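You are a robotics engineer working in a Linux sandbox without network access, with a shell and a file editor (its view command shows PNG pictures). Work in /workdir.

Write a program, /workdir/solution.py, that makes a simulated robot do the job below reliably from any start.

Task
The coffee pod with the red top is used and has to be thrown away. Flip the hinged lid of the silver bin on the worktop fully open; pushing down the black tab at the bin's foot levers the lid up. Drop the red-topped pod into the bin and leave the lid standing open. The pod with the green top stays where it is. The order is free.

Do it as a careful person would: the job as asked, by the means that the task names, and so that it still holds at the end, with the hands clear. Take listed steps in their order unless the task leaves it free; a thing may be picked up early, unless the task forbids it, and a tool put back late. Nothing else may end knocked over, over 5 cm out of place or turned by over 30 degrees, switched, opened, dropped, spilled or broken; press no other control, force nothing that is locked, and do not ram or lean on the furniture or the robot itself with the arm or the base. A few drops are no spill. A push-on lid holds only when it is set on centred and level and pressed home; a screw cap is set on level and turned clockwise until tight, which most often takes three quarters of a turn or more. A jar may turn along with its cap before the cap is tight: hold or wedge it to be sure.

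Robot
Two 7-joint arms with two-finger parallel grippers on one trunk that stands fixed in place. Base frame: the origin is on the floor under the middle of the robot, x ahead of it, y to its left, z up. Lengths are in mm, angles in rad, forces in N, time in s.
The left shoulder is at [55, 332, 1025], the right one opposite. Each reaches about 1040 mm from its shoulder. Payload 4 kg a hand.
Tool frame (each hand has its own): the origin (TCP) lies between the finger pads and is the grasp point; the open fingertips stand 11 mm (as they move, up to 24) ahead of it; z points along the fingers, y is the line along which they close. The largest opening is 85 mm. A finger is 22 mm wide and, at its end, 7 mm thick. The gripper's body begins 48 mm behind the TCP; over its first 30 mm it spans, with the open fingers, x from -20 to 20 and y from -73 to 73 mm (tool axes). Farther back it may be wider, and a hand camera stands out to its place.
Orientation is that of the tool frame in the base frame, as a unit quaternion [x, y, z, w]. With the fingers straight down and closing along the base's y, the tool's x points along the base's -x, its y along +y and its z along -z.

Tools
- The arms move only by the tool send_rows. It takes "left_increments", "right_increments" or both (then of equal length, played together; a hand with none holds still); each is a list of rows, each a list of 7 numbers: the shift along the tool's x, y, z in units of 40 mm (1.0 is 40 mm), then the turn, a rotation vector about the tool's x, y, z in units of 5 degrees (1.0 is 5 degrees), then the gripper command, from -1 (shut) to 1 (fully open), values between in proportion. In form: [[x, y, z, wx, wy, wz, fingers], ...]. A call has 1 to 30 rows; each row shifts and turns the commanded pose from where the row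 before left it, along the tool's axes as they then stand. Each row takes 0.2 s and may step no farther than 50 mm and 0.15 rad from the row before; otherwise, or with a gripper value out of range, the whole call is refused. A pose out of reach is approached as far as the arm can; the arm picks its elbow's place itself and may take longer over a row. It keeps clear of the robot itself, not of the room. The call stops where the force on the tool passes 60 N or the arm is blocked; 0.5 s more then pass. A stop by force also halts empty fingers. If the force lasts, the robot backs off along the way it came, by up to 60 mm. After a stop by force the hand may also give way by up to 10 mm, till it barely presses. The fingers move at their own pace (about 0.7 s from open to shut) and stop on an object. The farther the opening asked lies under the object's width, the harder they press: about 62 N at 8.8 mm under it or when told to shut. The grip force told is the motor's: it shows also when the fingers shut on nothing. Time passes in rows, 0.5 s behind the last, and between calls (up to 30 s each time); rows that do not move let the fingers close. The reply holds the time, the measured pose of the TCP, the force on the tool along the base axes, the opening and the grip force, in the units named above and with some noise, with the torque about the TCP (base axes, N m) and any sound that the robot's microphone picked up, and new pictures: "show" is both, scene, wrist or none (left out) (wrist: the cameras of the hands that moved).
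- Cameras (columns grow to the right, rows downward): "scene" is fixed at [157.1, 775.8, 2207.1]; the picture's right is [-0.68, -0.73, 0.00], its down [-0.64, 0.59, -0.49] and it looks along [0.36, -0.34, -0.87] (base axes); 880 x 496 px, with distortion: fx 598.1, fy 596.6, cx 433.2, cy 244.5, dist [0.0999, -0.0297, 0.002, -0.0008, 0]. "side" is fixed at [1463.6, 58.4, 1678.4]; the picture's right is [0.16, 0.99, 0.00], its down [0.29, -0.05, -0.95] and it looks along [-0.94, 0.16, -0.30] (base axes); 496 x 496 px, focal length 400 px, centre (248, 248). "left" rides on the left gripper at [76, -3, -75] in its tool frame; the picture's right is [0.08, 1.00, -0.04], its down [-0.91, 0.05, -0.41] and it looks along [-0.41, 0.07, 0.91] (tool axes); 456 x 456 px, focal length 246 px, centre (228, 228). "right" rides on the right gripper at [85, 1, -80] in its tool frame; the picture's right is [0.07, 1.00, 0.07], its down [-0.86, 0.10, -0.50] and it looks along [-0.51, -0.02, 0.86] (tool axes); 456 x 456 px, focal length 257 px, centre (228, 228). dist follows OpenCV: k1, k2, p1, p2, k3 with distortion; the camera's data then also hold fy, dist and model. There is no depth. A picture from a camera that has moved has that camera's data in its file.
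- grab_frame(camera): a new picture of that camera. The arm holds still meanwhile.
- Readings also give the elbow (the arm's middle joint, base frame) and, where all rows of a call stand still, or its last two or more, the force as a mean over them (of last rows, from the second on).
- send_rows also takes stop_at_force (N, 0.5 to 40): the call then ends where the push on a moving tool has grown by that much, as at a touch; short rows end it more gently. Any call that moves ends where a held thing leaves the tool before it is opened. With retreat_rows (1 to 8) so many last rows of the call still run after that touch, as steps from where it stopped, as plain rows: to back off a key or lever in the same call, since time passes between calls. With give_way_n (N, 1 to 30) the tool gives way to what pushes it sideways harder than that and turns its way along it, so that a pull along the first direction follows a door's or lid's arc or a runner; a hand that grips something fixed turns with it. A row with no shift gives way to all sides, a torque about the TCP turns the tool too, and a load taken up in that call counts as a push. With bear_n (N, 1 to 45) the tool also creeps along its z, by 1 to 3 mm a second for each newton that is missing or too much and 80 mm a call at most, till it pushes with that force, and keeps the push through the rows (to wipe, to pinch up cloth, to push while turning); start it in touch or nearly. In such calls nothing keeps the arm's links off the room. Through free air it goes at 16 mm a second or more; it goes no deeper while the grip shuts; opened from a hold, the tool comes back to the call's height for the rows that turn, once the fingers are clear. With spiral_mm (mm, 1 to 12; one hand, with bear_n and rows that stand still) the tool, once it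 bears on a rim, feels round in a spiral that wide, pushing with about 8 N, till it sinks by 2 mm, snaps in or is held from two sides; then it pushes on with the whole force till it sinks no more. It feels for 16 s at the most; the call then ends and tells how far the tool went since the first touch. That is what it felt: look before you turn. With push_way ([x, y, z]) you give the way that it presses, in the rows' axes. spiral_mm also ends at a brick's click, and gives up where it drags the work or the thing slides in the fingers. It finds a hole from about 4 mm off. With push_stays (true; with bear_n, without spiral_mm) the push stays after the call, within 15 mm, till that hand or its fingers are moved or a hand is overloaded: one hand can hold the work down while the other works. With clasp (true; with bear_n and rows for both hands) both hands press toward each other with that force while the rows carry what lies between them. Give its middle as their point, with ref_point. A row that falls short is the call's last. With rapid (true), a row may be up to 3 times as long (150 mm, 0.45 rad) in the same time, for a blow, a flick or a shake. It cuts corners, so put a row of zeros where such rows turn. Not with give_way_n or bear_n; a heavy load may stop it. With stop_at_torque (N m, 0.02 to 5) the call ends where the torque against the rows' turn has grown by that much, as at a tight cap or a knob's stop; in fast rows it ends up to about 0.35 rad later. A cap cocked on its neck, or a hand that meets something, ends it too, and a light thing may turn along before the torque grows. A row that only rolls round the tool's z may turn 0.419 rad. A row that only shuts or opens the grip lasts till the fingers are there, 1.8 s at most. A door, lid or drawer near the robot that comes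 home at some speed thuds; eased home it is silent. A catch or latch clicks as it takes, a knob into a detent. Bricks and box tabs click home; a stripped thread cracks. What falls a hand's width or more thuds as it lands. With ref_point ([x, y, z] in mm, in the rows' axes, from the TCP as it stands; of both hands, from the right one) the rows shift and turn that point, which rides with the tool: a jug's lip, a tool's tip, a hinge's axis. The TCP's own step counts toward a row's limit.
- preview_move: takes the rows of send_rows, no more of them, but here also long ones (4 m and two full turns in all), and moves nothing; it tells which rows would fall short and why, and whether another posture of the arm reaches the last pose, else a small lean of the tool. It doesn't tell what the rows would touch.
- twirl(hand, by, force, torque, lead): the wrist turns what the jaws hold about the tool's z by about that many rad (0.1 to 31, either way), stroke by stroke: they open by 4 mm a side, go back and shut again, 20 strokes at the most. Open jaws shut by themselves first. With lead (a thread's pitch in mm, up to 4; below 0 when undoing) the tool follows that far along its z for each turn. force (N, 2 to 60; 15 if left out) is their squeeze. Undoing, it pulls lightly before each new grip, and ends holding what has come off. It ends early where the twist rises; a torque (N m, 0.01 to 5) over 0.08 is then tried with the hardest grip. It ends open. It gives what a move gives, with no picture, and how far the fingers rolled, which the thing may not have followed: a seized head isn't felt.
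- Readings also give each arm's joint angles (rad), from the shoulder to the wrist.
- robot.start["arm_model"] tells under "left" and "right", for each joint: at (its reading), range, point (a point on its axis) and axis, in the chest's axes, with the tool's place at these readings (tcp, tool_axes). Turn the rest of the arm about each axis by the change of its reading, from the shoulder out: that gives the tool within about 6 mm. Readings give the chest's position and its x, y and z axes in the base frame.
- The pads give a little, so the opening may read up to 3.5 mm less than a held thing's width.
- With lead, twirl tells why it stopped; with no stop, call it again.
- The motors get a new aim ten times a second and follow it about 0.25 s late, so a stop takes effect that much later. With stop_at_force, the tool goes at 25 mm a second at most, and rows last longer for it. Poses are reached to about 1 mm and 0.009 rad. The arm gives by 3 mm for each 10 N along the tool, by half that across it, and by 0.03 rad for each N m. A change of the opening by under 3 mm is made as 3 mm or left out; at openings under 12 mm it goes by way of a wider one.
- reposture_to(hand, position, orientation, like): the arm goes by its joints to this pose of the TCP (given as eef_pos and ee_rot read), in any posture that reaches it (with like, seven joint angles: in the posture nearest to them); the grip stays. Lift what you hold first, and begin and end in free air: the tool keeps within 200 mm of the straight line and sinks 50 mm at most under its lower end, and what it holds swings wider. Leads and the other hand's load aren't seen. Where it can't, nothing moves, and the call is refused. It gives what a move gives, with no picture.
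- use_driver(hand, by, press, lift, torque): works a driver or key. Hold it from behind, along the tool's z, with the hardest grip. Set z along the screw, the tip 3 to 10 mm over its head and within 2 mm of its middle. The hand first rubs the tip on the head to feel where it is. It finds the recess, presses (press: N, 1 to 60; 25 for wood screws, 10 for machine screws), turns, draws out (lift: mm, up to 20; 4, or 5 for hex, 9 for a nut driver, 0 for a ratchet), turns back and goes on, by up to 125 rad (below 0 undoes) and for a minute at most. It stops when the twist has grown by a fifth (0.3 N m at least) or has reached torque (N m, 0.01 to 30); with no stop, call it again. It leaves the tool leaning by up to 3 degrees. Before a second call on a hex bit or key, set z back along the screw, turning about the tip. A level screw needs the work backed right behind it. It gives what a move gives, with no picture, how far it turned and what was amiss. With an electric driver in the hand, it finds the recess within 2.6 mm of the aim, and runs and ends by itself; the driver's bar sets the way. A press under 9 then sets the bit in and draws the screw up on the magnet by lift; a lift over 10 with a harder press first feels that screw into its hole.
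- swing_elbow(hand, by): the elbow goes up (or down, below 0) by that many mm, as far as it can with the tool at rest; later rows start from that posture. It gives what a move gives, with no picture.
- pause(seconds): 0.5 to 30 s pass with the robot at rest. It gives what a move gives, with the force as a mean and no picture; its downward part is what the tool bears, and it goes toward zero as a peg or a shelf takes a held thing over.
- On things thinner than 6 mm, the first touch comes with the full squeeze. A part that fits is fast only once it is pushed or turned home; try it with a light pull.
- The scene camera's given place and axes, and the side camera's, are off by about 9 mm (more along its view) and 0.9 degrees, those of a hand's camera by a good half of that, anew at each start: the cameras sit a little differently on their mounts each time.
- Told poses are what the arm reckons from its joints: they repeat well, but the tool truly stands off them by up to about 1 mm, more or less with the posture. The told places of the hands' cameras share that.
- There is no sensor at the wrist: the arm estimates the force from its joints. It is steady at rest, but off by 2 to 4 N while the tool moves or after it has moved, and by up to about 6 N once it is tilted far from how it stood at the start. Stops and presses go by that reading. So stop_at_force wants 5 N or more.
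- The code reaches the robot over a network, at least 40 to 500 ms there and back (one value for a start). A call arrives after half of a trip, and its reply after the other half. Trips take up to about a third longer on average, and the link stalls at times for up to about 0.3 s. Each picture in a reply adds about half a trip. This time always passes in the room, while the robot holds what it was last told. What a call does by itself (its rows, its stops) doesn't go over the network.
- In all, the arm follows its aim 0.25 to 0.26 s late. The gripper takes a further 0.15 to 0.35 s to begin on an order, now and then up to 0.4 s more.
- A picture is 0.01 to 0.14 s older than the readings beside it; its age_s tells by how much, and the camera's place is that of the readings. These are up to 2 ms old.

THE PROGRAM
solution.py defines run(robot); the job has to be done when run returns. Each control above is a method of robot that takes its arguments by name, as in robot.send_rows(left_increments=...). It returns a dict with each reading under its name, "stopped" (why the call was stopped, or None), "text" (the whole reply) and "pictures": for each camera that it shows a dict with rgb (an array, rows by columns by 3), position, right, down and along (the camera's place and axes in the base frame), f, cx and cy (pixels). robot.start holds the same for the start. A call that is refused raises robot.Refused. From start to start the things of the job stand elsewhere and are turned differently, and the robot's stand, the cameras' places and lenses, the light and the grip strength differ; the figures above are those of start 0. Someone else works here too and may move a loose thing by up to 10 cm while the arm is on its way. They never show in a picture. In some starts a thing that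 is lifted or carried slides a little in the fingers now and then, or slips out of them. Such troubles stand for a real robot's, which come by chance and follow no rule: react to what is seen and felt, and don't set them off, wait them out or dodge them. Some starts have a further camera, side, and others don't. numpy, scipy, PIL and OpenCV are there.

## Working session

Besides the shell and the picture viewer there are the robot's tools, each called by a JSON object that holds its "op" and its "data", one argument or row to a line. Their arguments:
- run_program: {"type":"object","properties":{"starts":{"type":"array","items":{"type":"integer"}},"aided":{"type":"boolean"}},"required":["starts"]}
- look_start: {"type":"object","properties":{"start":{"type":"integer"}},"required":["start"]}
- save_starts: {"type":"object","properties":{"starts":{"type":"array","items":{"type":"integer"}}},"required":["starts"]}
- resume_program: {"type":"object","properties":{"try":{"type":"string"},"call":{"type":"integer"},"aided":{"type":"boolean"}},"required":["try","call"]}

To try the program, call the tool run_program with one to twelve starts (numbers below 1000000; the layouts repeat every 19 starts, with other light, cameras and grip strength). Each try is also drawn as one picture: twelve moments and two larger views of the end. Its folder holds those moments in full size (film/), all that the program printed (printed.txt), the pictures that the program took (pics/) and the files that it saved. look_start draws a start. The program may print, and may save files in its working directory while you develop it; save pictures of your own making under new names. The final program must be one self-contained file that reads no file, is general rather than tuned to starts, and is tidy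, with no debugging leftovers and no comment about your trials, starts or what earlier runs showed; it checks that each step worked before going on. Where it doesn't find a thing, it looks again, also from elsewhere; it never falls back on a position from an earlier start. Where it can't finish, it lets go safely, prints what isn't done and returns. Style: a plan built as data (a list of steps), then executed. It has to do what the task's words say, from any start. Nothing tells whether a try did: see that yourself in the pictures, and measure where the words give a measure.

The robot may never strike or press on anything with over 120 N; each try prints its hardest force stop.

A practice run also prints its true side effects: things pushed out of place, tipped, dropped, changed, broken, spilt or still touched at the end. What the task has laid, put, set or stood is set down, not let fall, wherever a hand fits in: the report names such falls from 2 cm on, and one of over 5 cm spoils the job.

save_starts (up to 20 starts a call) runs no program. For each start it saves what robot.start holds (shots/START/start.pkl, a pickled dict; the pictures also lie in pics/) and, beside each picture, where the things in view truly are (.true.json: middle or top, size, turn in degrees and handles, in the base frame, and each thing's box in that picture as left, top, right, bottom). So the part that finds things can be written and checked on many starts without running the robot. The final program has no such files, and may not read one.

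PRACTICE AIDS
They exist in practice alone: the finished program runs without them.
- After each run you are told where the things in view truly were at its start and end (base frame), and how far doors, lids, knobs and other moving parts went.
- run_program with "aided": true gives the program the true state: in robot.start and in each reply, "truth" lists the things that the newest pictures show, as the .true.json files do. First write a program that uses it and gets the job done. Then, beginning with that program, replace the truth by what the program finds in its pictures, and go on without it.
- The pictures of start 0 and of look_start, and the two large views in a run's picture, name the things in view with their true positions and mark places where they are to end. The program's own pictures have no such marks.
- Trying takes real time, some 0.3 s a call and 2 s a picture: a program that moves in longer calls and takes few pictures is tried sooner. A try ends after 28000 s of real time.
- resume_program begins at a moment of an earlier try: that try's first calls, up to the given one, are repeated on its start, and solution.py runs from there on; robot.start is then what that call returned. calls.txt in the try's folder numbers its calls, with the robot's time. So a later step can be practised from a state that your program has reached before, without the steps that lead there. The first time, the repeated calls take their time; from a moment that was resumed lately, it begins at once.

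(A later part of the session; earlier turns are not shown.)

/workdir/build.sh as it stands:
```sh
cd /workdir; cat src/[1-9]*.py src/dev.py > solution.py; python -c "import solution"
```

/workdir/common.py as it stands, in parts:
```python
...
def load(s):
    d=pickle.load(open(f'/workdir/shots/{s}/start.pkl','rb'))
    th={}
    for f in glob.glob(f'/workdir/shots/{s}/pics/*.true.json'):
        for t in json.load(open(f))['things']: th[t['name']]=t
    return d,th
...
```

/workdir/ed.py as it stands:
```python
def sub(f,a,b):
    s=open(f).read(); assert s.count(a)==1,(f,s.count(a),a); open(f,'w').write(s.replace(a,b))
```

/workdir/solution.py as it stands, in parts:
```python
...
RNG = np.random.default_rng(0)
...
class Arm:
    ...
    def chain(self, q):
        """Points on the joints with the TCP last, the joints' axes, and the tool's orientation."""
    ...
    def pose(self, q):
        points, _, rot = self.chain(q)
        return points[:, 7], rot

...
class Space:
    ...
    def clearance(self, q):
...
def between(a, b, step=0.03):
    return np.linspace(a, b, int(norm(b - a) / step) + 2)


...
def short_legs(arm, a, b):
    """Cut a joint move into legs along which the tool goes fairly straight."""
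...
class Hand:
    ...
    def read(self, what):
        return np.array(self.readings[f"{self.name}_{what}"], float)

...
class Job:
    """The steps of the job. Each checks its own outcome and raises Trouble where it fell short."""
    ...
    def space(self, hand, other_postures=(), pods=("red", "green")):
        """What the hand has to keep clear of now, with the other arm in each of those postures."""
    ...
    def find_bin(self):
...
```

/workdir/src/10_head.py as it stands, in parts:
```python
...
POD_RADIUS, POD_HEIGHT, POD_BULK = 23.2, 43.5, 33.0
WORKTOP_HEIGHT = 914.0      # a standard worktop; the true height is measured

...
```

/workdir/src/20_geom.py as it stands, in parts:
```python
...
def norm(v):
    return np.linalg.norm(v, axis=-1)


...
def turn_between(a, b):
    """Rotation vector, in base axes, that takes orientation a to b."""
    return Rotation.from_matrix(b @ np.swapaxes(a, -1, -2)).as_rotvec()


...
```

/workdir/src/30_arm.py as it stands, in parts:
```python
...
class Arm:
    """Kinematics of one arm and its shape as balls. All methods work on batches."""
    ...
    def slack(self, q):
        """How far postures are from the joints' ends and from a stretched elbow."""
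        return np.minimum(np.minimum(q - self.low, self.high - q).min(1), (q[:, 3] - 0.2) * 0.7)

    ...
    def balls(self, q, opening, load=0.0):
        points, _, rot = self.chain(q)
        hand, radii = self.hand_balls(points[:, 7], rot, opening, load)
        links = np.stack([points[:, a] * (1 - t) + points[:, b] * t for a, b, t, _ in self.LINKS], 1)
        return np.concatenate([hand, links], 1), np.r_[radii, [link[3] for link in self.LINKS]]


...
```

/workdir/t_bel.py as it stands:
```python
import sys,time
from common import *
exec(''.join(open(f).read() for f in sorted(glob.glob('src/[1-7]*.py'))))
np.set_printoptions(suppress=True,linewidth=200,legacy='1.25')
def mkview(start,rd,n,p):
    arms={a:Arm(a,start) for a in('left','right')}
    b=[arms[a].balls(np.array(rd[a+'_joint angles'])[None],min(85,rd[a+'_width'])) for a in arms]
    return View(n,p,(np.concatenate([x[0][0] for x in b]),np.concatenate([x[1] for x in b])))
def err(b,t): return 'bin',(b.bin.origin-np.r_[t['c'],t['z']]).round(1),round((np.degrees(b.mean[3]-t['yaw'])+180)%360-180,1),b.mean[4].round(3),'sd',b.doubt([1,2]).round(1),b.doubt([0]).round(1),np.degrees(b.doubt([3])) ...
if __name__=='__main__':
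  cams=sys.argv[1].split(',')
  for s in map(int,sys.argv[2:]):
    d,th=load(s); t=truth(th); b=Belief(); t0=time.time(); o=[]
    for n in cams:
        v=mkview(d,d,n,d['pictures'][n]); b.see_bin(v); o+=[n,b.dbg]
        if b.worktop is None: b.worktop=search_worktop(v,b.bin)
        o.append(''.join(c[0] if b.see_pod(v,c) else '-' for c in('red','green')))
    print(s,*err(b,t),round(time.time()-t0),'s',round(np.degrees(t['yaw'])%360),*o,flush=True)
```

```bash
cd /workdir && wc -l src/[1-9]*.py && python - <<'EOF'
from ed import sub
sub('src/10_head.py','WORKTOP_HEIGHT =','GRIP_HEIGHT = 33.0          # of the TCP over the pod\'s foot\nWORKTOP_HEIGHT =')
EOF
cat > lint.py <<'EOF'
import ast,builtins,sys
src=open('solution.py').read(); t=ast.parse(src)
defs=set(dir(builtins)); uses=set(); attrs=set(); fn=set()
for n in ast.walk(t):
    if isinstance(n,ast.Name): (defs if isinstance(n.ctx,ast.Store) else uses).add(n.id)
    elif isinstance(n,(ast.FunctionDef,ast.ClassDef)): defs.add(n.name); fn.add(n.name)
    elif isinstance(n,ast.arg): defs.add(n.arg)
    elif isinstance(n,ast.alias): defs.add(n.asname or n.name)
    elif isinstance(n,ast.ExceptHandler): defs.add(n.name)
    elif isinstance(n,ast.Attribute): attrs.add(n.attr)
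print('undefined',uses-defs,'unused',{d for d in defs-uses-attrs-set(dir(builtins)) if d and d[0]!='_'})
print('long',[i+1 for i,l in enumerate(src.split('# ---- development')[0].split('\n')) if len(l)>120])
EOF
echo 'python lint.py' >> build.sh; sh build.sh; cut -c1-260 runs/010_start17/printed.txt | head -50;  cut -c1-260 runs/010_start11/printed.txt | head -22
```

```text
   44 src/10_head.py
   81 src/20_geom.py
  131 src/30_arm.py
  146 src/40_plan.py
  123 src/45_strokes.py
   82 src/50_hand.py
  111 src/60_view.py
  172 src/65_find.py
  208 src/70_belief.py
  352 src/80_job.py
   56 src/90_run.py
 1506 total
undefined set() unused set()
long [1037, 1052, 1216]
   study ['scene', 'side', 'left', 'right'] {'bin'}
   lid True [0.0, 114.0, 22.0]
== find_bin t=0.0 cpu=5.2 bin [641.5 326.2 918.7] 180.8 0.996 sd 7.9 lid 0.0 red [782.6  20.8] ['bin', 'green', 'heading', 'red'] [212.  97. 368. 253.] [None, None, None] 
   travel left [ 369.  310. 1243.] 71 t=9.7 cpu=0.0 
   study ['scene', 'side', 'left'] {'red', 'green', 'bin'}
   travel right [ 504.   44. 1214.] 69 t=16.7 cpu=0.0 
   study ['scene', 'side', 'right'] {'red', 'green', 'bin'}
== inspect_bin t=16.7 cpu=4.3 bin [641.8 327.7 912.3] 180.9 0.997 sd 5.3 lid 0.0 red [783.4  21.8] ['bin', 'green', 'heading', 'red'] [212.  97. 368. 253.] [None, None, None] 
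== find_basket t=16.7 cpu=0.3 bin [641.8 327.7 912.3] 180.9 0.997 sd 5.3 lid 0.0 red [783.4  21.8] ['bin', 'green', 'heading', 'red'] [328. 137. 352. 241.] [None, None, None] 
== share_out_work t=16.7 cpu=3.1 bin [641.8 327.7 912.3] 180.9 0.997 sd 5.3 lid 0.0 red [783.4  21.8] ['bin', 'green', 'heading', 'red'] [328. 137. 352. 241.] [('right', 48), ('left', 91), None] 
   travel left [ 120.  639. 1159.] 172 t=30.4 cpu=0.0 
   travel right [ 476.  329. 1017.] 48 t=48.1 cpu=0.9 
   study ['scene', 'side', 'right'] {'red', 'green', 'bin'}
DBG pedal [1.  0.5 0. ] [ 1.2  3.2 10.6]
   lid True [68.0, 66.0, 19.0]
== press_pedal t=61.6 cpu=2.8 bin [641.  328.5 912.4] 180.8 0.997 sd 3.4 lid 68.0 red [782.8  22.9] ['bin', 'green', 'heading', 'red'] [328. 137. 352. 241.] [('right', 48), ('left', 91), None] 
DBG strayed [-1.02  0.74  0.47  0.01  0.15 -1.21 -1.2 ]
DBG strayed [-1.02  0.73  0.48  0.01  0.17 -1.21 -1.21]
DBG strayed [-1.03  0.73  0.47  0.01  0.13 -1.22 -1.17]
DBG strayed [-1.02  0.73  0.48  0.01  0.16 -1.21 -1.2 ]
   travel left [ 622.  339. 1449.] 95 t=87.5 cpu=0.1 raised
== push_lid t=87.5 cpu=1.1 bin [641.  328.5 912.4] 180.8 0.997 sd 3.4 lid 68.0 red [782.8  22.9] ['bin', 'green', 'heading', 'red'] [328. 137. 352. 241.] [('right', 48), ('left', 95), None] raised
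push_lid: the left arm finds no free way
== let_go t=90.0 cpu=0.0 bin [641.  328.5 912.4] 180.8 0.997 sd 3.4 lid 0.0 red [782.8  22.9] ['bin', 'green', 'heading', 'red'] [328. 137. 352. 241.] [('right', 48), ('left', 95), None] 
   travel right [ 352. -442. 1117.] 182 t=99.1 cpu=0.2 
   travel left [ 332.  381. 1198.] 63 t=105.2 cpu=0.6 
   study ['scene', 'side', 'left'] {'red', 'green', 'bin'}
== inspect_bin t=105.2 cpu=3.0 bin [641.8 329.5 912.6] 180.9 0.999 sd 1.7 lid 0.0 red [784.2  23.6] ['bin', 'green', 'heading', 'red'] [328. 137. 352. 241.] [('right', 48), ('left', 95), None] 
== find_basket t=105.2 cpu=0.6 bin [641.8 329.5 912.6] 180.9 0.999 sd 1.7 lid 0.0 red [784.2  23.6] ['bin', 'green', 'heading', 'red'] [336. 181. 348. 245.] [('right', 48), ('left', 95), None] 
== share_out_work t=105.2 cpu=3.4 bin [641.8 329.5 912.6] 180.9 0.999 sd 1.7 lid 0.0 red [784.2  23.6] ['bin', 'green', 'heading', 'red'] [336. 181. 348. 245.] [('right', 52), ('left', 89), None] 
   travel right [ 477.  320. 1019.] 52 t=119.2 cpu=0.3 
   study ['scene', 'side', 'right'] {'red', 'green', 'bin'}
DBG pedal [ 0.9  0.  -0.6] [ 2.1  0.6 10.7]
   lid True [68.0, 68.0, 8.0]
== press_pedal t=132.8 cpu=2.1 bin [641.6 329.7 912.7] 180.9 0.998 sd 1.4 lid 68.0 red [783.8  24. ] ['bin', 'green', 'heading', 'red'] [336. 181. 348. 245.] [('right', 52), ('left', 89), None] 
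   travel left [ 628.  363. 1437.] 92 t=141.6 cpu=0.2 
   study ['scene', 'side'] {'bin'}
DBG lid None None [ 0.4  1.1 -0.4] [-1.7 -3.3 -0.9]
== push_lid t=149.4 cpu=1.7 bin [641.7 329.7 912.7] 180.9 0.998 sd 1.4 lid 94.0 red [783.8  24. ] ['bin', 'green', 'heading', 'red'] [336. 181. 348. 245.] [('right', 52), ('left', 92), None] 
== let_go t=154.6 cpu=0.0 bin [641.7 329.7 912.7] 180.9 0.998 sd 1.4 lid 94.0 red [783.8  24. ] ['bin', 'green', 'heading', 'red'] [336. 181. 348. 245.] [('right', 52), ('left', 92), None] 
   study ['scene', 'side', 'left', 'right'] {'red', 'green', 'bin'}
   lid True [94.0, 77.0, 18.0]
== check_lid t=154.6 cpu=2.1 bin [641.5 329.6 912.8] 180.9 0.998 sd 1.4 lid 94.0 red [783.6  24. ] ['bin', 'green', 'heading', 'red'] [336. 181. 348. 245.] [('right', 52), ('left', 92), None] 
   study ['scene', 'side'] {'red', 'green', 'bin'}
== find_pod t=154.6 cpu=1.1 bin [641.5 329.6 912.8] 180.9 0.998 sd 1.4 lid 94.0 red [783.6  24. ] ['bin', 'green', 'heading', 'red'] [336. 181. 348. 245.] [('right', 52), ('left', 92), None] 
== pick_up_pod t=154.6 cpu=0.0 bin [641.5 329.6 912.8] 180.9 0.998 sd 1.4 lid 94.0 red [783.6  24. ] ['bin', 'green', 'heading', 'red'] [336. 181. 348. 245.] [('right', 52), ('left', 92), None] raised
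Traceback (most recent call last):
== find_bin t=0.0 cpu=6.5 bin [ 800.7 -585.4  911.6] 64.8 0.995 sd 9.6 lid 0.0 red [ 518.1 -616.2] ['bin', 'green', 'heading', 'red'] [284. 153. 292. 161.] [None, None, None] 
   travel right [ 743. -314. 1203.] 46 t=16.5 cpu=0.2 
   study ['scene', 'side', 'right'] {'red', 'bin', 'green'}
== inspect_bin t=16.5 cpu=2.6 bin [ 800.3 -586.4  912.7] 64.7 0.996 sd 5.7 lid 0.0 red [ 517.6 -616.8] ['bin', 'green', 'heading', 'red'] [284. 153. 292. 161.] [None, None, None] 
== find_basket t=16.5 cpu=0.3 bin [ 800.3 -586.4  912.7] 64.7 0.996 sd 5.7 lid 0.0 red [ 517.6 -616.8] ['bin', 'green', 'heading', 'red'] [292. 149. 304. 157.] [None, None, None] 
== share_out_work t=16.5 cpu=11.7 bin [ 800.3 -586.4  912.7] 64.7 0.996 sd 5.7 lid 0.0 red [ 517.6 -616.8] ['bin', 'green', 'heading', 'red'] [292. 149. 304. 157.] [('right', 25), None, None] 
   travel right [ 860. -426. 1015.] 25 t=35.2 cpu=0.0 
   study ['scene', 'side', 'right'] {'red', 'bin', 'green'}
DBG pedal [ 0.  -0.5 -2.8] [-1.4  1.   9.1]
   lid True [67.5, 107.0, 52.0]
== press_pedal t=48.5 cpu=1.7 bin [ 800.3 -586.3  912.7] 64.8 0.996 sd 5.7 lid 67.5 red [ 517.6 -616.8] ['bin', 'green', 'heading', 'red'] [292. 149. 304. 157.] [('right', 25), None, None] 
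   lid True [13.5, 122.0, 71.0]
DBG lid None None [-0.4  0.6 -0.2] [0.9 2.8 0.3]
== catch_lid t=63.2 cpu=0.3 bin [ 800.3 -586.3  912.7] 64.8 0.996 sd 5.7 lid 94.0 red [ 517.6 -616.8] ['bin', 'green', 'heading', 'red'] [292. 149. 304. 157.] [('right', 25), None, None] 
== let_go t=65.7 cpu=0.0 bin [ 800.3 -586.3  912.7] 64.8 0.996 sd 5.7 lid 94.0 red [ 517.6 -616.8] ['bin', 'green', 'heading', 'red'] [292. 149. 304. 157.] [('right', 25), None, None] 
   study ['scene', 'side', 'left', 'right'] {'red', 'bin', 'green'}
   lid True [94.0, 81.0, 21.0]
== check_lid t=65.7 cpu=1.9 bin [ 800.2 -586.2  912.9] 64.7 0.996 sd 5.6 lid 94.0 red [ 517.5 -616.7] ['bin', 'green', 'heading', 'red'] [292. 149. 304. 157.] [('right', 25), None, None] 
   study ['scene', 'side'] {'red', 'bin', 'green'}
== find_pod t=65.7 cpu=1.1 bin [ 800.1 -586.2  913.1] 64.7 0.996 sd 5.6 lid 94.0 red [ 517.5 -616.6] ['bin', 'green', 'heading', 'red'] [292. 149. 304. 157.] [('right', 25), None, None] 
```

View /workdir/runs/010_start11/film.png

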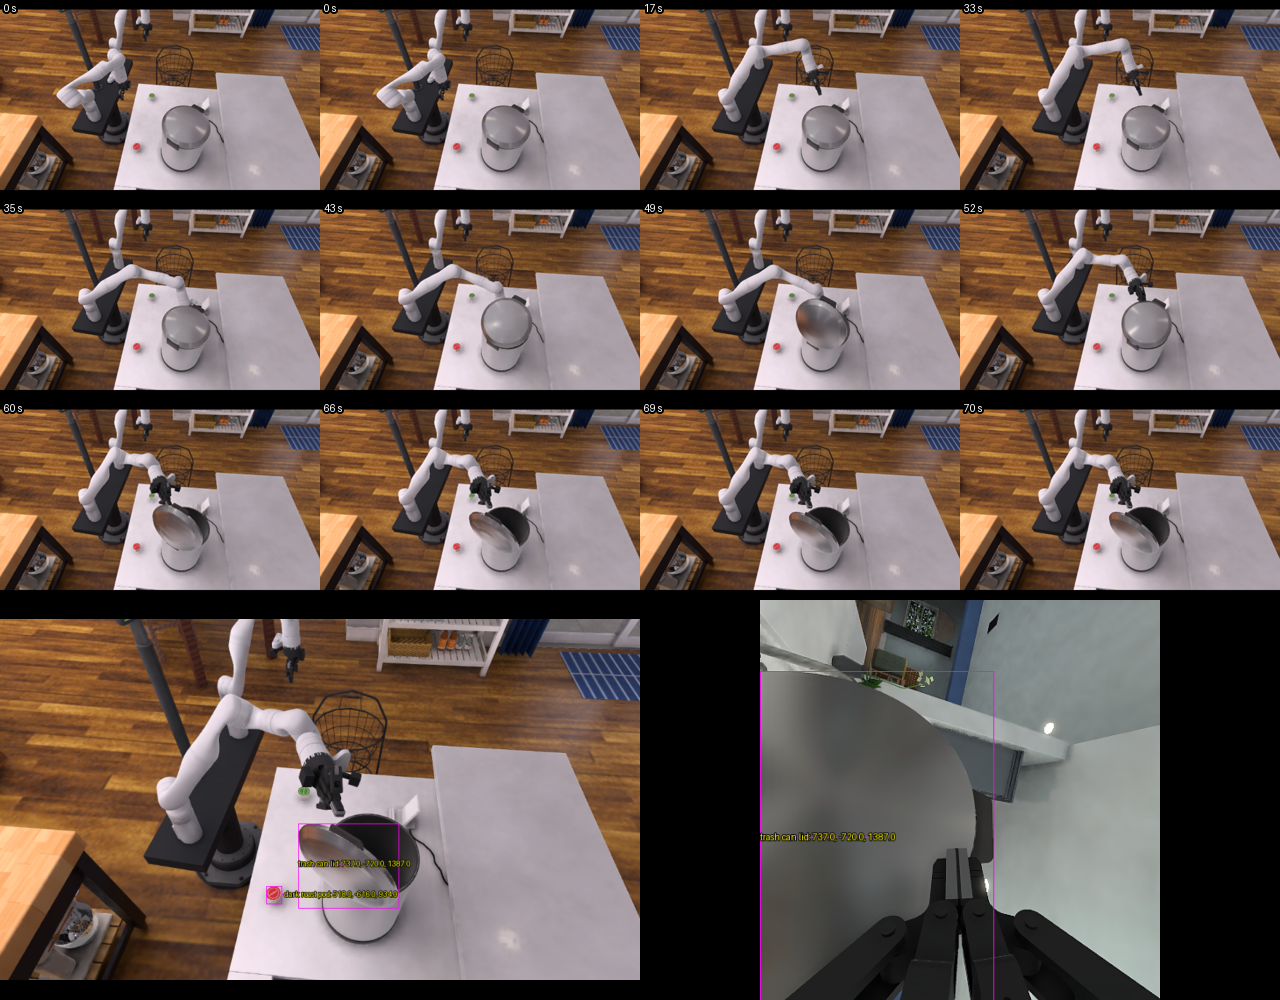

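```bash
cd /workdir && cut -c1-330 runs/010_start17/calls.txt | sed -n 1,50p; python - <<'EOF'
import pickle,numpy as np
s,L=pickle.load(open('runs/010_start17/log.pkl','rb'))
for l in L: print(l['rd']['t'],l['rd']['left_joint angles'],l['rd']['left_elbow'],l['rd']['right_joint angles'])
print(L[-1]['rd'].keys())
EOF
```

```text
1 0.2 s grab_frame
2 0.7 s grab_frame
3 1.1 s grab_frame
4 1.5 s grab_frame
5 9.7 s reposture_to
6 9.9 s grab_frame
7 10.3 s grab_frame
8 10.8 s grab_frame
9 16.7 s reposture_to
10 17.0 s grab_frame
11 17.4 s grab_frame
12 17.9 s grab_frame
13 25.2 s send_rows
14 28.0 s reposture_to
15 30.4 s reposture_to
16 33.1 s reposture_to
17 35.2 s reposture_to
18 37.3 s reposture_to
19 39.4 s reposture_to
20 42.3 s reposture_to
21 45.2 s reposture_to
22 48.1 s reposture_to
23 48.5 s grab_frame
24 48.9 s grab_frame
25 49.4 s grab_frame
26 52.4 s send_rows
27 55.8 s send_rows
28 57.0 s send_rows
29 58.1 s send_rows
30 59.3 s send_rows
31 60.5 s send_rows
32 61.6 s send_rows
33 61.9 s grab_frame
34 62.4 s grab_frame
35 66.0 s send_rows
36 69.2 s reposture_to
37 74.5 s reposture_to
38 76.7 s reposture_to
39 78.8 s reposture_to
40 81.0 s reposture_to
41 83.2 s reposture_to
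42 85.3 s reposture_to
43 87.5 s reposture_to
44 90.0 s send_rows
45 92.3 s reposture_to
46 94.7 s reposture_to
47 96.5 s reposture_to
48 99.1 s reposture_to
49 103.0 s reposture_to
50 105.2 s reposture_to
0.0 [1.904, -0.581, 1.161, 1.62, 0.536, 1.747, 2.435] [143.1, 540.0, 1380.1] [2.04, -0.733, 1.047, 1.618, 0.651, 1.874, 2.236]
9.7 [1.506, -0.513, 0.576, 1.583, 0.639, 1.674, 2.478] [53.1, 532.9, 1393.0] [2.04, -0.733, 1.047, 1.618, 0.651, 1.874, 2.238]
16.7 [1.506, -0.513, 0.576, 1.583, 0.639, 1.674, 2.478] [53.0, 534.1, 1392.9] [2.604, -0.702, 1.367, 1.492, 0.637, 0.897, 1.934]
48.1 [0.374, -0.497, 0.866, 1.724, 0.691, 1.696, 2.363] [-120.0, 409.0, 1397.0] [1.511, 0.944, 0.806, 0.887, -0.113, 0.92, 2.147]
61.6 [0.374, -0.497, 0.866, 1.724, 0.691, 1.696, 2.363] [-120.0, 409.0, 1397.0] [1.532, 1.0, 0.785, 1.004, -0.098, 0.764, 2.089]
105.2 [-0.12, -0.487, 0.583, 2.007, 2.557, -1.234, -0.054] [-133.0, 313.1, 1397.8] [0.768, 0.131, 1.005, 1.599, 0.188, 1.609, 2.054]
119.2 [-0.12, -0.487, 0.581, 2.005, 2.559, -1.236, -0.056] [-133.0, 313.1, 1397.8] [1.138, 0.778, 0.211, 0.948, -0.04, 0.853, 2.684]
132.8 [-0.12, -0.487, 0.581, 2.005, 2.559, -1.236, -0.056] [-133.0, 313.1, 1397.8] [1.143, 0.82, 0.199, 1.084, -0.012, 0.67, 2.656]
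141.6 [0.913, -0.236, 0.784, 1.761, 2.019, 0.175, -1.642] [8.0, 408.8, 1435.0] [1.143, 0.82, 0.197, 1.084, -0.012, 0.67, 2.656]
154.6 [2.604, -0.077, 2.714, 1.372, 2.496, -0.155, -2.264] [94.1, 330.0, 1444.9] [1.127, 0.791, 0.176, 0.951, 0.003, 0.852, 2.662]
154.6 [2.604, -0.077, 2.714, 1.372, 2.496, -0.155, -2.264] [94.1, 330.0, 1444.9] [1.127, 0.791, 0.176, 0.951, 0.003, 0.852, 2.662]
dict_keys(['stopped', 't', 'left_eef_pos', 'left_ee_rot', 'left_ft_force', 'left_wrist_torque', 'left_width', 'left_grasp_force', 'left_joint angles', 'left_elbow', 'right_eef_pos', 'right_ee_rot', 'right_ft_force', 'right_wrist_torque', 'right_width', 'right_grasp_force', 'right_joint angles', 'right_elbow', 'chest position', 'chest axes', 'left_mean force', 'right_mean force', "right joints allow a turn about the tool's z of", 'heard', "left joints allow a turn about the tool's z of"])
```

```bash
cd /workdir && cat > src/exp3.py <<'EOF'
import pickle
def run(robot):
    job=Job(robot); job.find_bin(); h=job.hands[0]; o=job.hands[1]; out=[]
    sp=job.space(h,[o.posture])
    for i in range(260):
        q0=h.posture
        Q=np.clip(q0+RNG.normal(0,1,(600,7))*RNG.uniform(.2,.7),h.arm.low+.07,h.arm.high-.07)
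        P,_=h.arm.pose(Q)
        ok=(sp.clearance(Q)>45)&(P[:,2]>1200)&(P[:,0]>100)&(Q[:,3]>.3)&(h.arm.chain(Q)[0][:,3,2]>1120)&(np.abs(Q-q0).max(1)<1.6)
        for q in Q[ok]:
            if len(short_legs(h.arm,q0,q))==1 and sp.clearance(between(q0,q)).min()>min(40,sp.clearance(q0[None])[0]-1): break
        else: continue
        p,R=h.arm.pose(q[None]); msg=None
        try: job.readings.update(robot.reposture_to(hand='left',position=p[0].tolist(),orientation=Rotation.from_matrix(R[0]).as_quat().tolist(),like=q.tolist())); msg=job.readings['text'][:200]
        except robot.Refused as e: msg='REFUSED '+str(e)
        out.append((q0,q,h.posture,msg,job.readings['t']))
    pickle.dump(out,open('moves.pkl','wb'))
EOF
cat src/[1-8]*.py src/exp3.py > solution.py
```

```text
(no output)
```

{"op": "run_program", "data": {
  "starts": [11],
  "aided": true
}}

```text
start 11: the program ran to its end; ended at 688 s after 264 calls; force stops 0; side effects: none; picture: runs/011_start11/film.png
truly, at the start (base frame, mm): trash can lid middle [801.0, -586.0, 1276.0], turned to -0.0 degrees (shut 0.0, open 94.0); dark roast pod middle [518.0, -616.0, 934.0], turned 44.0 degrees; house blend pod middle [525.0, -175.0, 934.0], turned -85.0 degrees
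truly, at the end (base frame, mm): trash can lid middle [801.0, -586.0, 1276.0], turned to -0.0 degrees (shut 0.0, open 94.0); dark roast pod middle [518.0, -616.0, 934.0], turned 44.0 degrees; house blend pod middle [525.0, -175.0, 934.0], turned -85.0 degrees
truly, parts that move: trash can lid turns from 0 (shut) to 94 (open) degrees: -0 at the start, -0 to -0 on the way, -0 at the end
```

```bash
cd /workdir && cat > an1.py <<'EOF'
from t_bel import *
out=pickle.load(open(sys.argv[1],'rb')); arm=Arm('left',load(11)[0])
E=np.array([np.abs(q-r).max() for _,q,r,_,_ in out]); print(np.percentile(E,[25,50,75,90,95,100]))
print(out[0][3])
for (q0,q,r,m,t),e in zip(out,E):
    P=arm.chain(np.array([q,r,q0]))[0]
    if e>.17 or m.startswith('REF'): print('from',q0.round(2),'want',q.round(2),'got',r.round(2),'elbow',(P[1,3]-P[0,3]).round(),m[:90] if m.startswith('REF') else '')
D=np.array([(r-q) for _,q,r,_,_ in out]); Q=np.array([q for _,q,r,_,_ in out]); Q0=np.array([o[0] for o in out]); R=Q+D
el=arm.chain(R)[0][:,3]-arm.chain(Q)[0][:,3]; print('elbow',np.percentile(norm(el),[25,50,75,90,95,100]), (el[:,2]>0).mean())
mid=(arm.low+arm.high)/2
print('toward mid',(norm(R-mid)<norm(Q-mid)).mean(),'toward q0',(norm(R-Q0)<norm(Q-Q0)).mean(),'home',(norm(R-arm.zero)<norm(Q-arm.zero)).mean())
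EOF
python an1.py runs/011_start11/moves.pkl
```

```text
[0.01775762 0.0391875  0.08104795 0.60760279 0.84607486 2.21832581]
t: 11.5
left_eef_pos: [439.4, 100.1, 1319.4]
left_ee_rot: [0.135, 0.883, -0.384, 0.236]
left_ft_force: [0.0, 0.8, -0.1]
left_wrist_torque: [-0.34, 0.39, 0.12]
left_width: 85.1
left_grasp_force: 0.0
le
from [ 2.64 -0.81  0.88  1.03  0.53  0.95  2.72] want [ 2.58 -1.08  0.78  1.2   0.81  0.29  2.44] got [ 2.64 -0.81  0.88  1.03  0.53  0.95  2.72] elbow [-47. -53.  90.] REFUSED it found no way there; nothing moved
from [ 2.64 -0.81  0.88  1.03  0.53  0.95  2.72] want [ 2.83 -1.14  0.57  0.7   0.2   1.37  2.76] got [ 2.64 -0.81  0.88  1.03  0.53  0.95  2.72] elbow [-97.  28. 116.] REFUSED it found no way there; nothing moved
from [ 1.57 -0.27  0.72  1.08  0.7   1.15 -0.2 ] want [ 1.33 -0.93  0.24  0.72  0.27  1.52 -0.2 ] got [ 0.86 -0.57  1.54  0.74 -1.28  1.84  0.34] elbow [ -62. -150.  103.] 
from [ 0.97 -0.61  1.03  1.03  0.46  0.94  2.62] want [ 1.72 -0.67  2.27  1.03  0.43 -0.07  2.93] got [ 0.97 -0.61  1.03  1.03  0.46  0.94  2.62] elbow [-181.  -52.   15.] REFUSED it found no way there; nothing moved
from [ 0.97 -0.61  1.03  1.03  0.46  0.94  2.62] want [ 1.38 -1.21  0.76  1.24  0.65  0.8   2.09] got [ 0.97 -0.61  1.03  1.03  0.46  0.94  2.62] elbow [ -59. -188.  197.] REFUSED it found no way there; nothing moved
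from [ 0.97 -0.61  1.03  1.03  0.46  0.94  2.62] want [ 0.95 -1.3   1.01  1.1   0.48  0.34  2.84] got [ 0.97 -0.61  1.03  1.03  0.46  0.94  2.62] elbow [ 102. -135.  232.] REFUSED it found no way there; nothing moved
from [ 1.21 -0.76  1.19  1.14  0.64  0.72  2.9 ] want [ 1.45 -0.83  1.55  1.37 -0.06  0.11  2.66] got [-0.7   0.4   0.38  1.35  1.21 -0.92  0.44] elbow [ 147. -195.   99.] 
from [-0.55  0.63  2.45  0.73  1.59 -1.16 -0.9 ] want [-0.94  1.26  2.82  0.72  1.7  -0.93 -0.75] got [-0.55  0.63  2.45  0.73  1.59 -1.16 -0.9 ] elbow [ -18. -188.  210.] REFUSED it found no way there; nothing moved
from [-0.14  0.52  2.26  0.8   1.14 -0.96 -0.91] want [ 0.12  0.3   2.14  1.37  0.75 -1.2  -1.12] got [-0.14  0.52  2.26  0.8   1.14 -0.96 -0.91] elbow [ 81.  45. -39.] REFUSED it found no way there; nothing moved
from [ 0.48  0.89  2.04  0.66  1.39 -1.83 -0.8 ] want [ 0.32  0.89  2.26  0.71  1.07 -1.81 -1.  ] got [ 0.38  0.8   2.01  0.71  1.35 -1.7  -0.94] elbow [-26. -11.  25.] 
from [ 0.38  0.8   2.01  0.71  1.35 -1.7  -0.94] want [ 0.51  1.03  2.    0.77  0.98 -1.16 -1.03] got [ 0.38  0.68  0.73  0.76  2.1  -0.66 -0.99] elbow [-75.  74. 115.] 
from [-0.75 -0.13  0.76  0.93  1.58 -0.86 -0.45] want [-0.77 -0.05  0.24  1.26  2.2  -1.25 -0.79] got [-0.6  -0.06  0.39  1.26  2.22 -1.24 -0.8 ] elbow [-3.  3. -0.] 
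from [-1.52  0.61 -0.46  0.56  1.44 -0.32 -0.9 ] want [-1.01  0.87 -1.26  0.47  1.56 -0.34 -0.89] got [-0.94  0.78 -0.69  0.48  1.12 -0.48 -0.99] elbow [  5. -35.  28.] 
from [-0.71  0.71 -0.65  1.22  0.97 -0.47 -1.19] want [-0.88  0.85 -0.96  1.52  1.24 -0.97 -1.56] got [-0.71  0.71 -0.65  1.22  0.97 -0.47 -1.19] elbow [  8. -65.  41.] REFUSED it found no way there; nothing moved
from [ 0.49  0.54 -1.21  0.44 -1.03 -1.58 -1.18] want [ 0.76  1.08 -0.47  0.52 -0.9  -1.15 -2.56] got [ 0.49  0.54 -1.21  0.44 -1.03 -1.58 -1.18] elbow [-82. 160. 164.] REFUSED it found no way there; nothing moved
from [-0.7   0.6  -1.03  0.31 -1.36 -1.64 -1.99] want [-1.    0.68 -0.73  1.16 -0.8  -1.97 -0.87] got [-0.7   0.6  -1.03  0.31 -1.36 -1.64 -1.99] elbow [ 38. -67.  20.] REFUSED it found no way there; nothing moved
from [-0.7   0.6  -1.03  0.31 -1.36 -1.64 -1.99] want [-0.33  0.76 -0.9   0.53 -1.06 -1.83 -2.27] got [-0.7   0.6  -1.03  0.31 -1.36 -1.64 -1.99] elbow [-96.  57.  42.] REFUSED it found no way there; nothing moved
from [-0.5   0.36 -0.63  0.72 -1.12 -1.73 -2.86] want [-0.25  0.52  0.19  0.75 -0.61 -1.97 -2.1 ] got [-0.5   0.36 -0.63  0.72 -1.12 -1.73 -2.86] elbow [-81.  16.  32.] REFUSED it found no way there; nothing moved
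from [-0.5   0.36 -0.63  0.72 -1.12 -1.73 -2.86] want [-0.65 -0.17 -0.65  1.49 -0.93 -1.97 -2.15] got [-0.5   0.36 -0.63  0.72 -1.12 -1.73 -2.86] elbow [185. 114. -19.] REFUSED it found no way there; nothing moved
from [ 0.27 -0.24  1.11  1.94 -0.34  0.22 -1.05] want [ 0.61 -0.79  1.5   1.34 -0.63  0.58 -1.14] got [ 0.64 -0.58  1.87  1.33 -1.11  0.8  -0.88] elbow [ 61. -32.  54.] 
from [-0.82 -0.21 -0.38  1.09 -2.56 -0.06 -1.44] want [-0.46 -0.04 -0.01  1.27 -1.99 -0.73 -0.64] got [-0.64 -0.04 -0.18  1.26 -2.   -0.72 -0.64] elbow [ 1. -3.  0.] 
from [-1.06  0.22 -0.26  1.29 -1.87 -1.53 -1.14] want [-0.99 -0.06 -0.89  2.09 -1.44 -1.46 -1.65] got [-1.06  0.22 -0.26  1.29 -1.87 -1.53 -1.14] elbow [60. 99. -8.] REFUSED it found no way there; nothing moved
from [-1.    0.17 -0.1   1.29 -1.83 -1.06 -1.31] want [-1.56  0.01 -0.57  1.8  -1.16 -0.92 -1.21] got [-1.    0.17 -0.1   1.29 -1.83 -1.06 -1.31] elbow [40. 60. -6.] REFUSED it found no way there; nothing moved
from [-1.    0.17 -0.1   1.29 -1.83 -1.06 -1.31] want [-0.95 -0.11 -0.41  1.77 -1.19 -1.62 -1.21] got [-1.    0.17 -0.1   1.29 -1.83 -1.06 -1.31] elbow [67. 99. -3.] REFUSED it found no way there; nothing moved
from [-1.37  0.38 -0.78  0.7  -1.28  1.41 -1.89] want [-1.78  0.93 -0.53  1.53 -2.12  1.97 -1.47] got [-1.37  0.38 -0.78  0.7  -1.28  1.41 -1.89] elbow [  97. -177.  137.] REFUSED it found no way there; nothing moved
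from [-1.37  0.38 -0.78  0.7  -1.28  1.41 -1.89] want [-1.41  0.75 -0.1   0.84 -2.65  1.89 -1.68] got [-1.37  0.38 -0.78  0.7  -1.28  1.41 -1.89] elbow [ -18. -134.   84.] REFUSED it found no way there; nothing moved
from [-0.92  0.03 -0.57  0.69 -1.4   0.98 -1.55] want [-0.2   0.39 -0.04  1.11 -2.69  1.21 -2.1 ] got [-0.92  0.03 -0.57  0.69 -1.4   0.98 -1.55] elbow [-153.  -25.   31.] REFUSED it found no way there; nothing moved
from [-1.68  0.75 -0.8   1.23 -1.37  1.4  -0.6 ] want [-1.6   1.26 -0.57  0.85 -1.78  1.65 -1.27] got [-1.68  0.75 -0.8   1.23 -1.37  1.4  -0.6 ] elbow [ -20. -118.  179.] REFUSED it found no way there; nothing moved
from [-1.68  0.75 -0.8   1.23 -1.37  1.4  -0.6 ] want [-1.49  1.14 -1.21  1.13 -1.56  1.34 -0.75] got [-1.68  0.75 -0.8   1.23 -1.37  1.4  -0.6 ] elbow [-58. -98. 129.] REFUSED it found no way there; nothing moved
from [-1.21  0.12 -0.53  1.63 -1.87 -0.04 -2.01] want [-1.03  0.21 -0.5   1.67 -1.   -0.03 -1.82] got [-1.06  0.22 -0.53  1.67 -1.2  -0.04 -1.62] elbow [-2.  1. -0.] 
from [-0.92  0.54 -1.41  0.41 -1.61 -0.95 -1.28] want [-1.02  0.11 -1.33  1.14 -0.94 -1.18 -0.75] got [-0.92  0.54 -1.41  0.41 -1.61 -0.95 -1.28] elbow [106. 134. -55.] REFUSED it found no way there; nothing moved
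from [-0.32  0.36 -0.9   0.88 -2.35 -0.32 -1.14] want [-0.35  0.66 -1.22  0.49 -2.96 -0.05 -0.89] got [-0.16  0.54 -0.29  0.5  -1.71  0.24 -2.9 ] elbow [-24. -55.  26.] 
from [ 0.31  0.26 -0.3   1.31 -1.71 -0.26 -2.55] want [-0.29  0.71 -0.73  0.84 -1.73  0.14 -2.98] got [ 0.31  0.26 -0.3   1.31 -1.71 -0.26 -2.55] elbow [-153. -111.   84.] REFUSED it found no way there; nothing moved
from [-0.04  0.42  1.97  0.77 -1.21 -0.02  1.48] want [-0.22  0.86  2.06  1.4  -1.77  0.36  1.41] got [-0.1   0.53  1.63  1.4  -1.27 -0.09  1.35] elbow [-96. -51.  90.] 
from [-0.04  0.91  1.57  1.18 -0.96 -0.11  0.99] want [-0.38  1.08  1.87  0.55 -0.96  0.1   1.52] got [-0.38  1.03  1.66  0.55  0.09  0.06  0.68] elbow [-8. -7. 18.] 
from [-0.38  1.03  1.66  0.55  0.09  0.06  0.68] want [ 0.2   1.25  2.24  0.83 -0.12  0.4   0.56] got [ 0.28  1.06  1.71  0.84  0.96  0.49 -0.05] elbow [-37. -26.  73.] 
from [ 0.26  0.13  1.89  0.48 -0.26  0.48 -0.06] want [ 0.3   0.46  1.52  0.5  -0.21 -0.12  0.17] got [ 0.26  0.13  1.89  0.48 -0.26  0.48 -0.06] elbow [-125.   43.   42.] REFUSED it found no way there; nothing moved
from [ 0.29  0.3   2.45  1.78 -1.35  1.77 -0.05] want [ 0.43  0.68  2.91  1.65 -1.37  1.75 -0.59] got [ 1.46  0.51  3.02  1.65 -0.74  1.04 -0.93] elbow [-210. -108.   41.] 
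from [ 1.46  0.51  3.02  1.65 -0.74  1.04 -0.93] want [ 1.36  1.27  2.98  1.61 -0.51  0.78 -1.45] got [ 1.46  0.51  3.02  1.65 -0.74  1.04 -0.93] elbow [-63. 185. 242.] REFUSED it found no way there; nothing moved
from [ 1.46  0.51  3.02  1.65 -0.74  1.04 -0.93] want [ 1.22  1.18  2.88  1.81 -1.35  0.72 -0.6 ] got [ 1.46  0.51  3.02  1.65 -0.74  1.04 -0.93] elbow [-109.  156.  206.] REFUSED it found no way there; nothing moved
from [ 1.04 -0.87  0.8   1.6   1.37  1.42 -1.21] want [ 0.83 -1.21  0.45  1.58  1.46  1.15 -1.44] got [ 0.47 -0.99  0.81  1.58  0.9   0.67 -1.18] elbow [ -47. -130.   85.] 
from [ 0.4   0.14  0.34  0.79 -0.65  1.59 -0.26] want [ 0.82 -0.04  0.5   1.1   0.26  0.93  0.44] got [ 0.55 -0.03  0.25  1.08  0.23  0.93  0.46] elbow [-1. -5.  0.] 
from [-0.06 -0.16  0.87  0.58 -0.44  0.72  0.78] want [ 0.19  0.18  0.93  0.8  -0.63 -0.23  0.66] got [-0.06 -0.16  0.87  0.58 -0.44  0.72  0.78] elbow [-141.   11.    3.] REFUSED it found no way there; nothing moved
elbow [  1.52934926   3.21046192   7.2183922  116.50818753 189.09821949 310.60734762] 0.6423076923076924
toward mid 0.7038461538461539 toward q0 0.7153846153846154 home 0.6653846153846154
```

```bash
cd /workdir && cat > an2.py <<'EOF'
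from t_bel import *
out=pickle.load(open(sys.argv[1],'rb')); arm=Arm('left',load(11)[0])
F={};lab=[]
for q0,q,r,m,t in out:
    P,_,R=arm.chain(np.linspace(q0,q,21)); p=P[:,7]; el=norm(arm.chain(r[None])[0][0,3]-P[-1,3])
    lab.append(2 if m.startswith('REF') else 1 if (el>18 or np.abs(q-r).max()>.3) else 0)
    c,rad=arm.balls(np.linspace(q0,q,21),85); low=(c[:,:-9,2]-rad[:-9]).min(1)
    f=dict(z0=p[0,2],z1=p[-1,2],dz=p[-1,2]-p[0,2],dist=norm(p[-1]-p[0]),bulge=norm(p-np.linspace(p[0],p[-1],21)).max(),sag=min(p[0,2],p[-1,2])-p[:,2].min(),rot=norm(turn_between(R[0],R[-1])),dq=np.abs(q-q0).max(),eldz=P[-1,3,2]-P[0,3,2],elz=P[-1,3,2],wdz=P[-1,5,2]-P[0,5,2],wz=P[-1,5,2],tz0=R[0,2,2],tz1=R[-1,2,2],x=p[-1,0],y=p[-1,1],slack=arm.slack(q[None])[0],dlow=low[-1]-low[0],reach=norm(p[-1]-arm.shoulder))
    for k,v in f.items(): F.setdefault(k,[]).append(v)
lab=np.array(lab); print(np.bincount(lab))
for k,v in F.items():
    v=np.array(v); print(k.ljust(6),*[np.percentile(v[lab==l],[0,10,50,90,100]).round(2) for l in range(3)])
o=np.argsort(F['dz']); print([(round(F['dz'][i]),lab[i]) for i in o[:110]])
EOF
python an2.py runs/011_start11/moves.pkl
```

```text
[217  16  27]
z0     [1129.16 1325.33 1543.45 1847.25 2046.61] [1224.57 1247.79 1388.08 1723.53 1885.51] [1331.27 1362.23 1535.71 1763.18 1908.05]
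z1     [1212.22 1318.23 1545.64 1850.8  2046.61] [1210.39 1272.63 1410.12 1651.52 1725.96] [1250.15 1327.78 1507.55 1725.14 1898.83]
dz     [-402.64 -217.24   -7.75  226.82  437.77] [-494.19 -224.38   40.77  130.73  203.53] [-275.95 -123.87  -10.73  116.27  167.84]
dist   [ 28.3  117.51 281.53 454.83 598.75] [101.27 127.43 286.73 447.26 503.56] [ 52.8  119.54 263.94 417.27 539.93]
bulge  [ 2.22  7.14 27.02 51.36 59.51] [ 3.56 15.23 43.94 53.75 58.94] [ 3.04 14.54 26.26 45.02 56.83]
sag    [ 0.    0.    0.    0.   11.65] [ 0.    0.    0.    7.31 11.42] [0.   0.   0.   0.   9.28]
rot    [0.08 0.3  0.7  1.25 2.41] [0.24 0.41 0.97 1.27 1.43] [0.26 0.67 0.86 1.5  2.08]
dq     [0.14 0.32 0.58 0.92 1.59] [0.32 0.44 0.62 0.81 1.1 ] [0.37 0.47 0.67 1.26 1.38]
eldz   [-153.52  -58.19    1.72   64.06  194.41] [-226.52 -142.38  -76.29   -9.12   14.24] [-241.54 -207.24  -41.91   12.5    54.84]
elz    [1197.82 1317.46 1417.47 1443.66 1445.69] [1151.4  1183.78 1291.56 1364.48 1445.43] [1142.22 1155.4  1333.62 1443.07 1445.67]
wdz    [-285.12 -128.43    7.13  131.19  291.89] [-208.6  -171.7   -27.17  116.89  286.26] [-515.43 -267.38 -104.41  -72.76  -38.62]
wz     [1208.35 1366.3  1533.01 1684.38 1744.3 ] [1340.04 1356.86 1446.54 1551.34 1582.53] [1035.38 1182.11 1413.36 1546.33 1640.55]
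tz0    [-1.   -0.43  0.17  0.7   0.98] [-0.82 -0.63 -0.26  0.49  0.77] [-0.41 -0.4  -0.04  0.33  0.6 ]
tz1    [-0.88 -0.44  0.16  0.71  0.98] [-0.94 -0.71  0.01  0.59  0.69] [-0.21  0.15  0.41  0.85  0.88]
x      [ 111.87  245.6   466.18  738.17 1016.62] [207.35 210.87 406.76 768.94 900.53] [145.01 153.33 410.54 680.86 900.01]
y      [-180.39   98.93  547.1   884.68 1221.55] [195.06 316.37 744.98 938.44 971.01] [-138.41  190.31  645.72  966.74 1078.94]
slack  [0.07 0.08 0.38 0.78 0.95] [0.07 0.12 0.4  0.86 0.92] [0.07 0.07 0.22 0.73 0.92]
dlow   [-299.84 -160.08    2.52  162.71  337.88] [-354.3  -150.55   16.68   91.76  154.7 ] [-483.39 -242.84  -92.54    9.92   46.8 ]
reach  [ 386.09  609.5   844.38  971.91 1031.75] [ 481.81  523.1   746.99 1002.92 1005.07] [ 517.7   628.73  746.21  935.21 1019.86]
[(-494, 1), (-403, 0), (-375, 0), (-373, 1), (-333, 0), (-308, 0), (-306, 0), (-303, 0), (-301, 0), (-299, 0), (-282, 0), (-276, 2), (-275, 0), (-274, 0), (-263, 0), (-258, 2), (-257, 0), (-256, 0), (-249, 0), (-243, 0), (-242, 0), (-240, 0), (-232, 0), (-225, 0), (-222, 0), (-219, 0), (-216, 0), (-213, 0), (-212, 0), (-205, 0), (-205, 0), (-196, 0), (-196, 0), (-194, 0), (-188, 0), (-175, 0), (-174, 0), (-173, 0), (-171, 0), (-170, 0), (-162, 0), (-161, 0), (-160, 0), (-158, 0), (-155, 0), (-147, 0), (-146, 0), (-144, 0), (-143, 0), (-142, 2), (-135, 0), (-125, 0), (-125, 0), (-117, 0), (-116, 0), (-115, 0), (-114, 0), (-114, 0), (-114, 0), (-112, 2), (-112, 2), (-111, 0), (-109, 0), (-109, 0), (-107, 0), (-101, 0), (-100, 0), (-99, 0), (-94, 0), (-91, 0), (-91, 0), (-90, 0), (-89, 0), (-89, 0), (-87, 0), (-87, 0), (-83, 0), (-83, 0), (-81, 0), (-80, 2), (-80, 0), (-79, 2), (-76, 0), (-76, 1), (-75, 0), (-71, 0), (-71, 0), (-70, 0), (-68, 2), (-67, 0), (-66, 0), (-63, 0), (-62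, 0), (-60, 0), (-60, 2), (-60, 0), (-57, 1), (-54, 0), (-53, 0), (-52, 0), (-52, 0), (-52, 0), (-51, 0), (-46, 0), (-45, 0), (-43, 0), (-40, 0), (-40, 2), (-39, 0), (-38, 0)]
```

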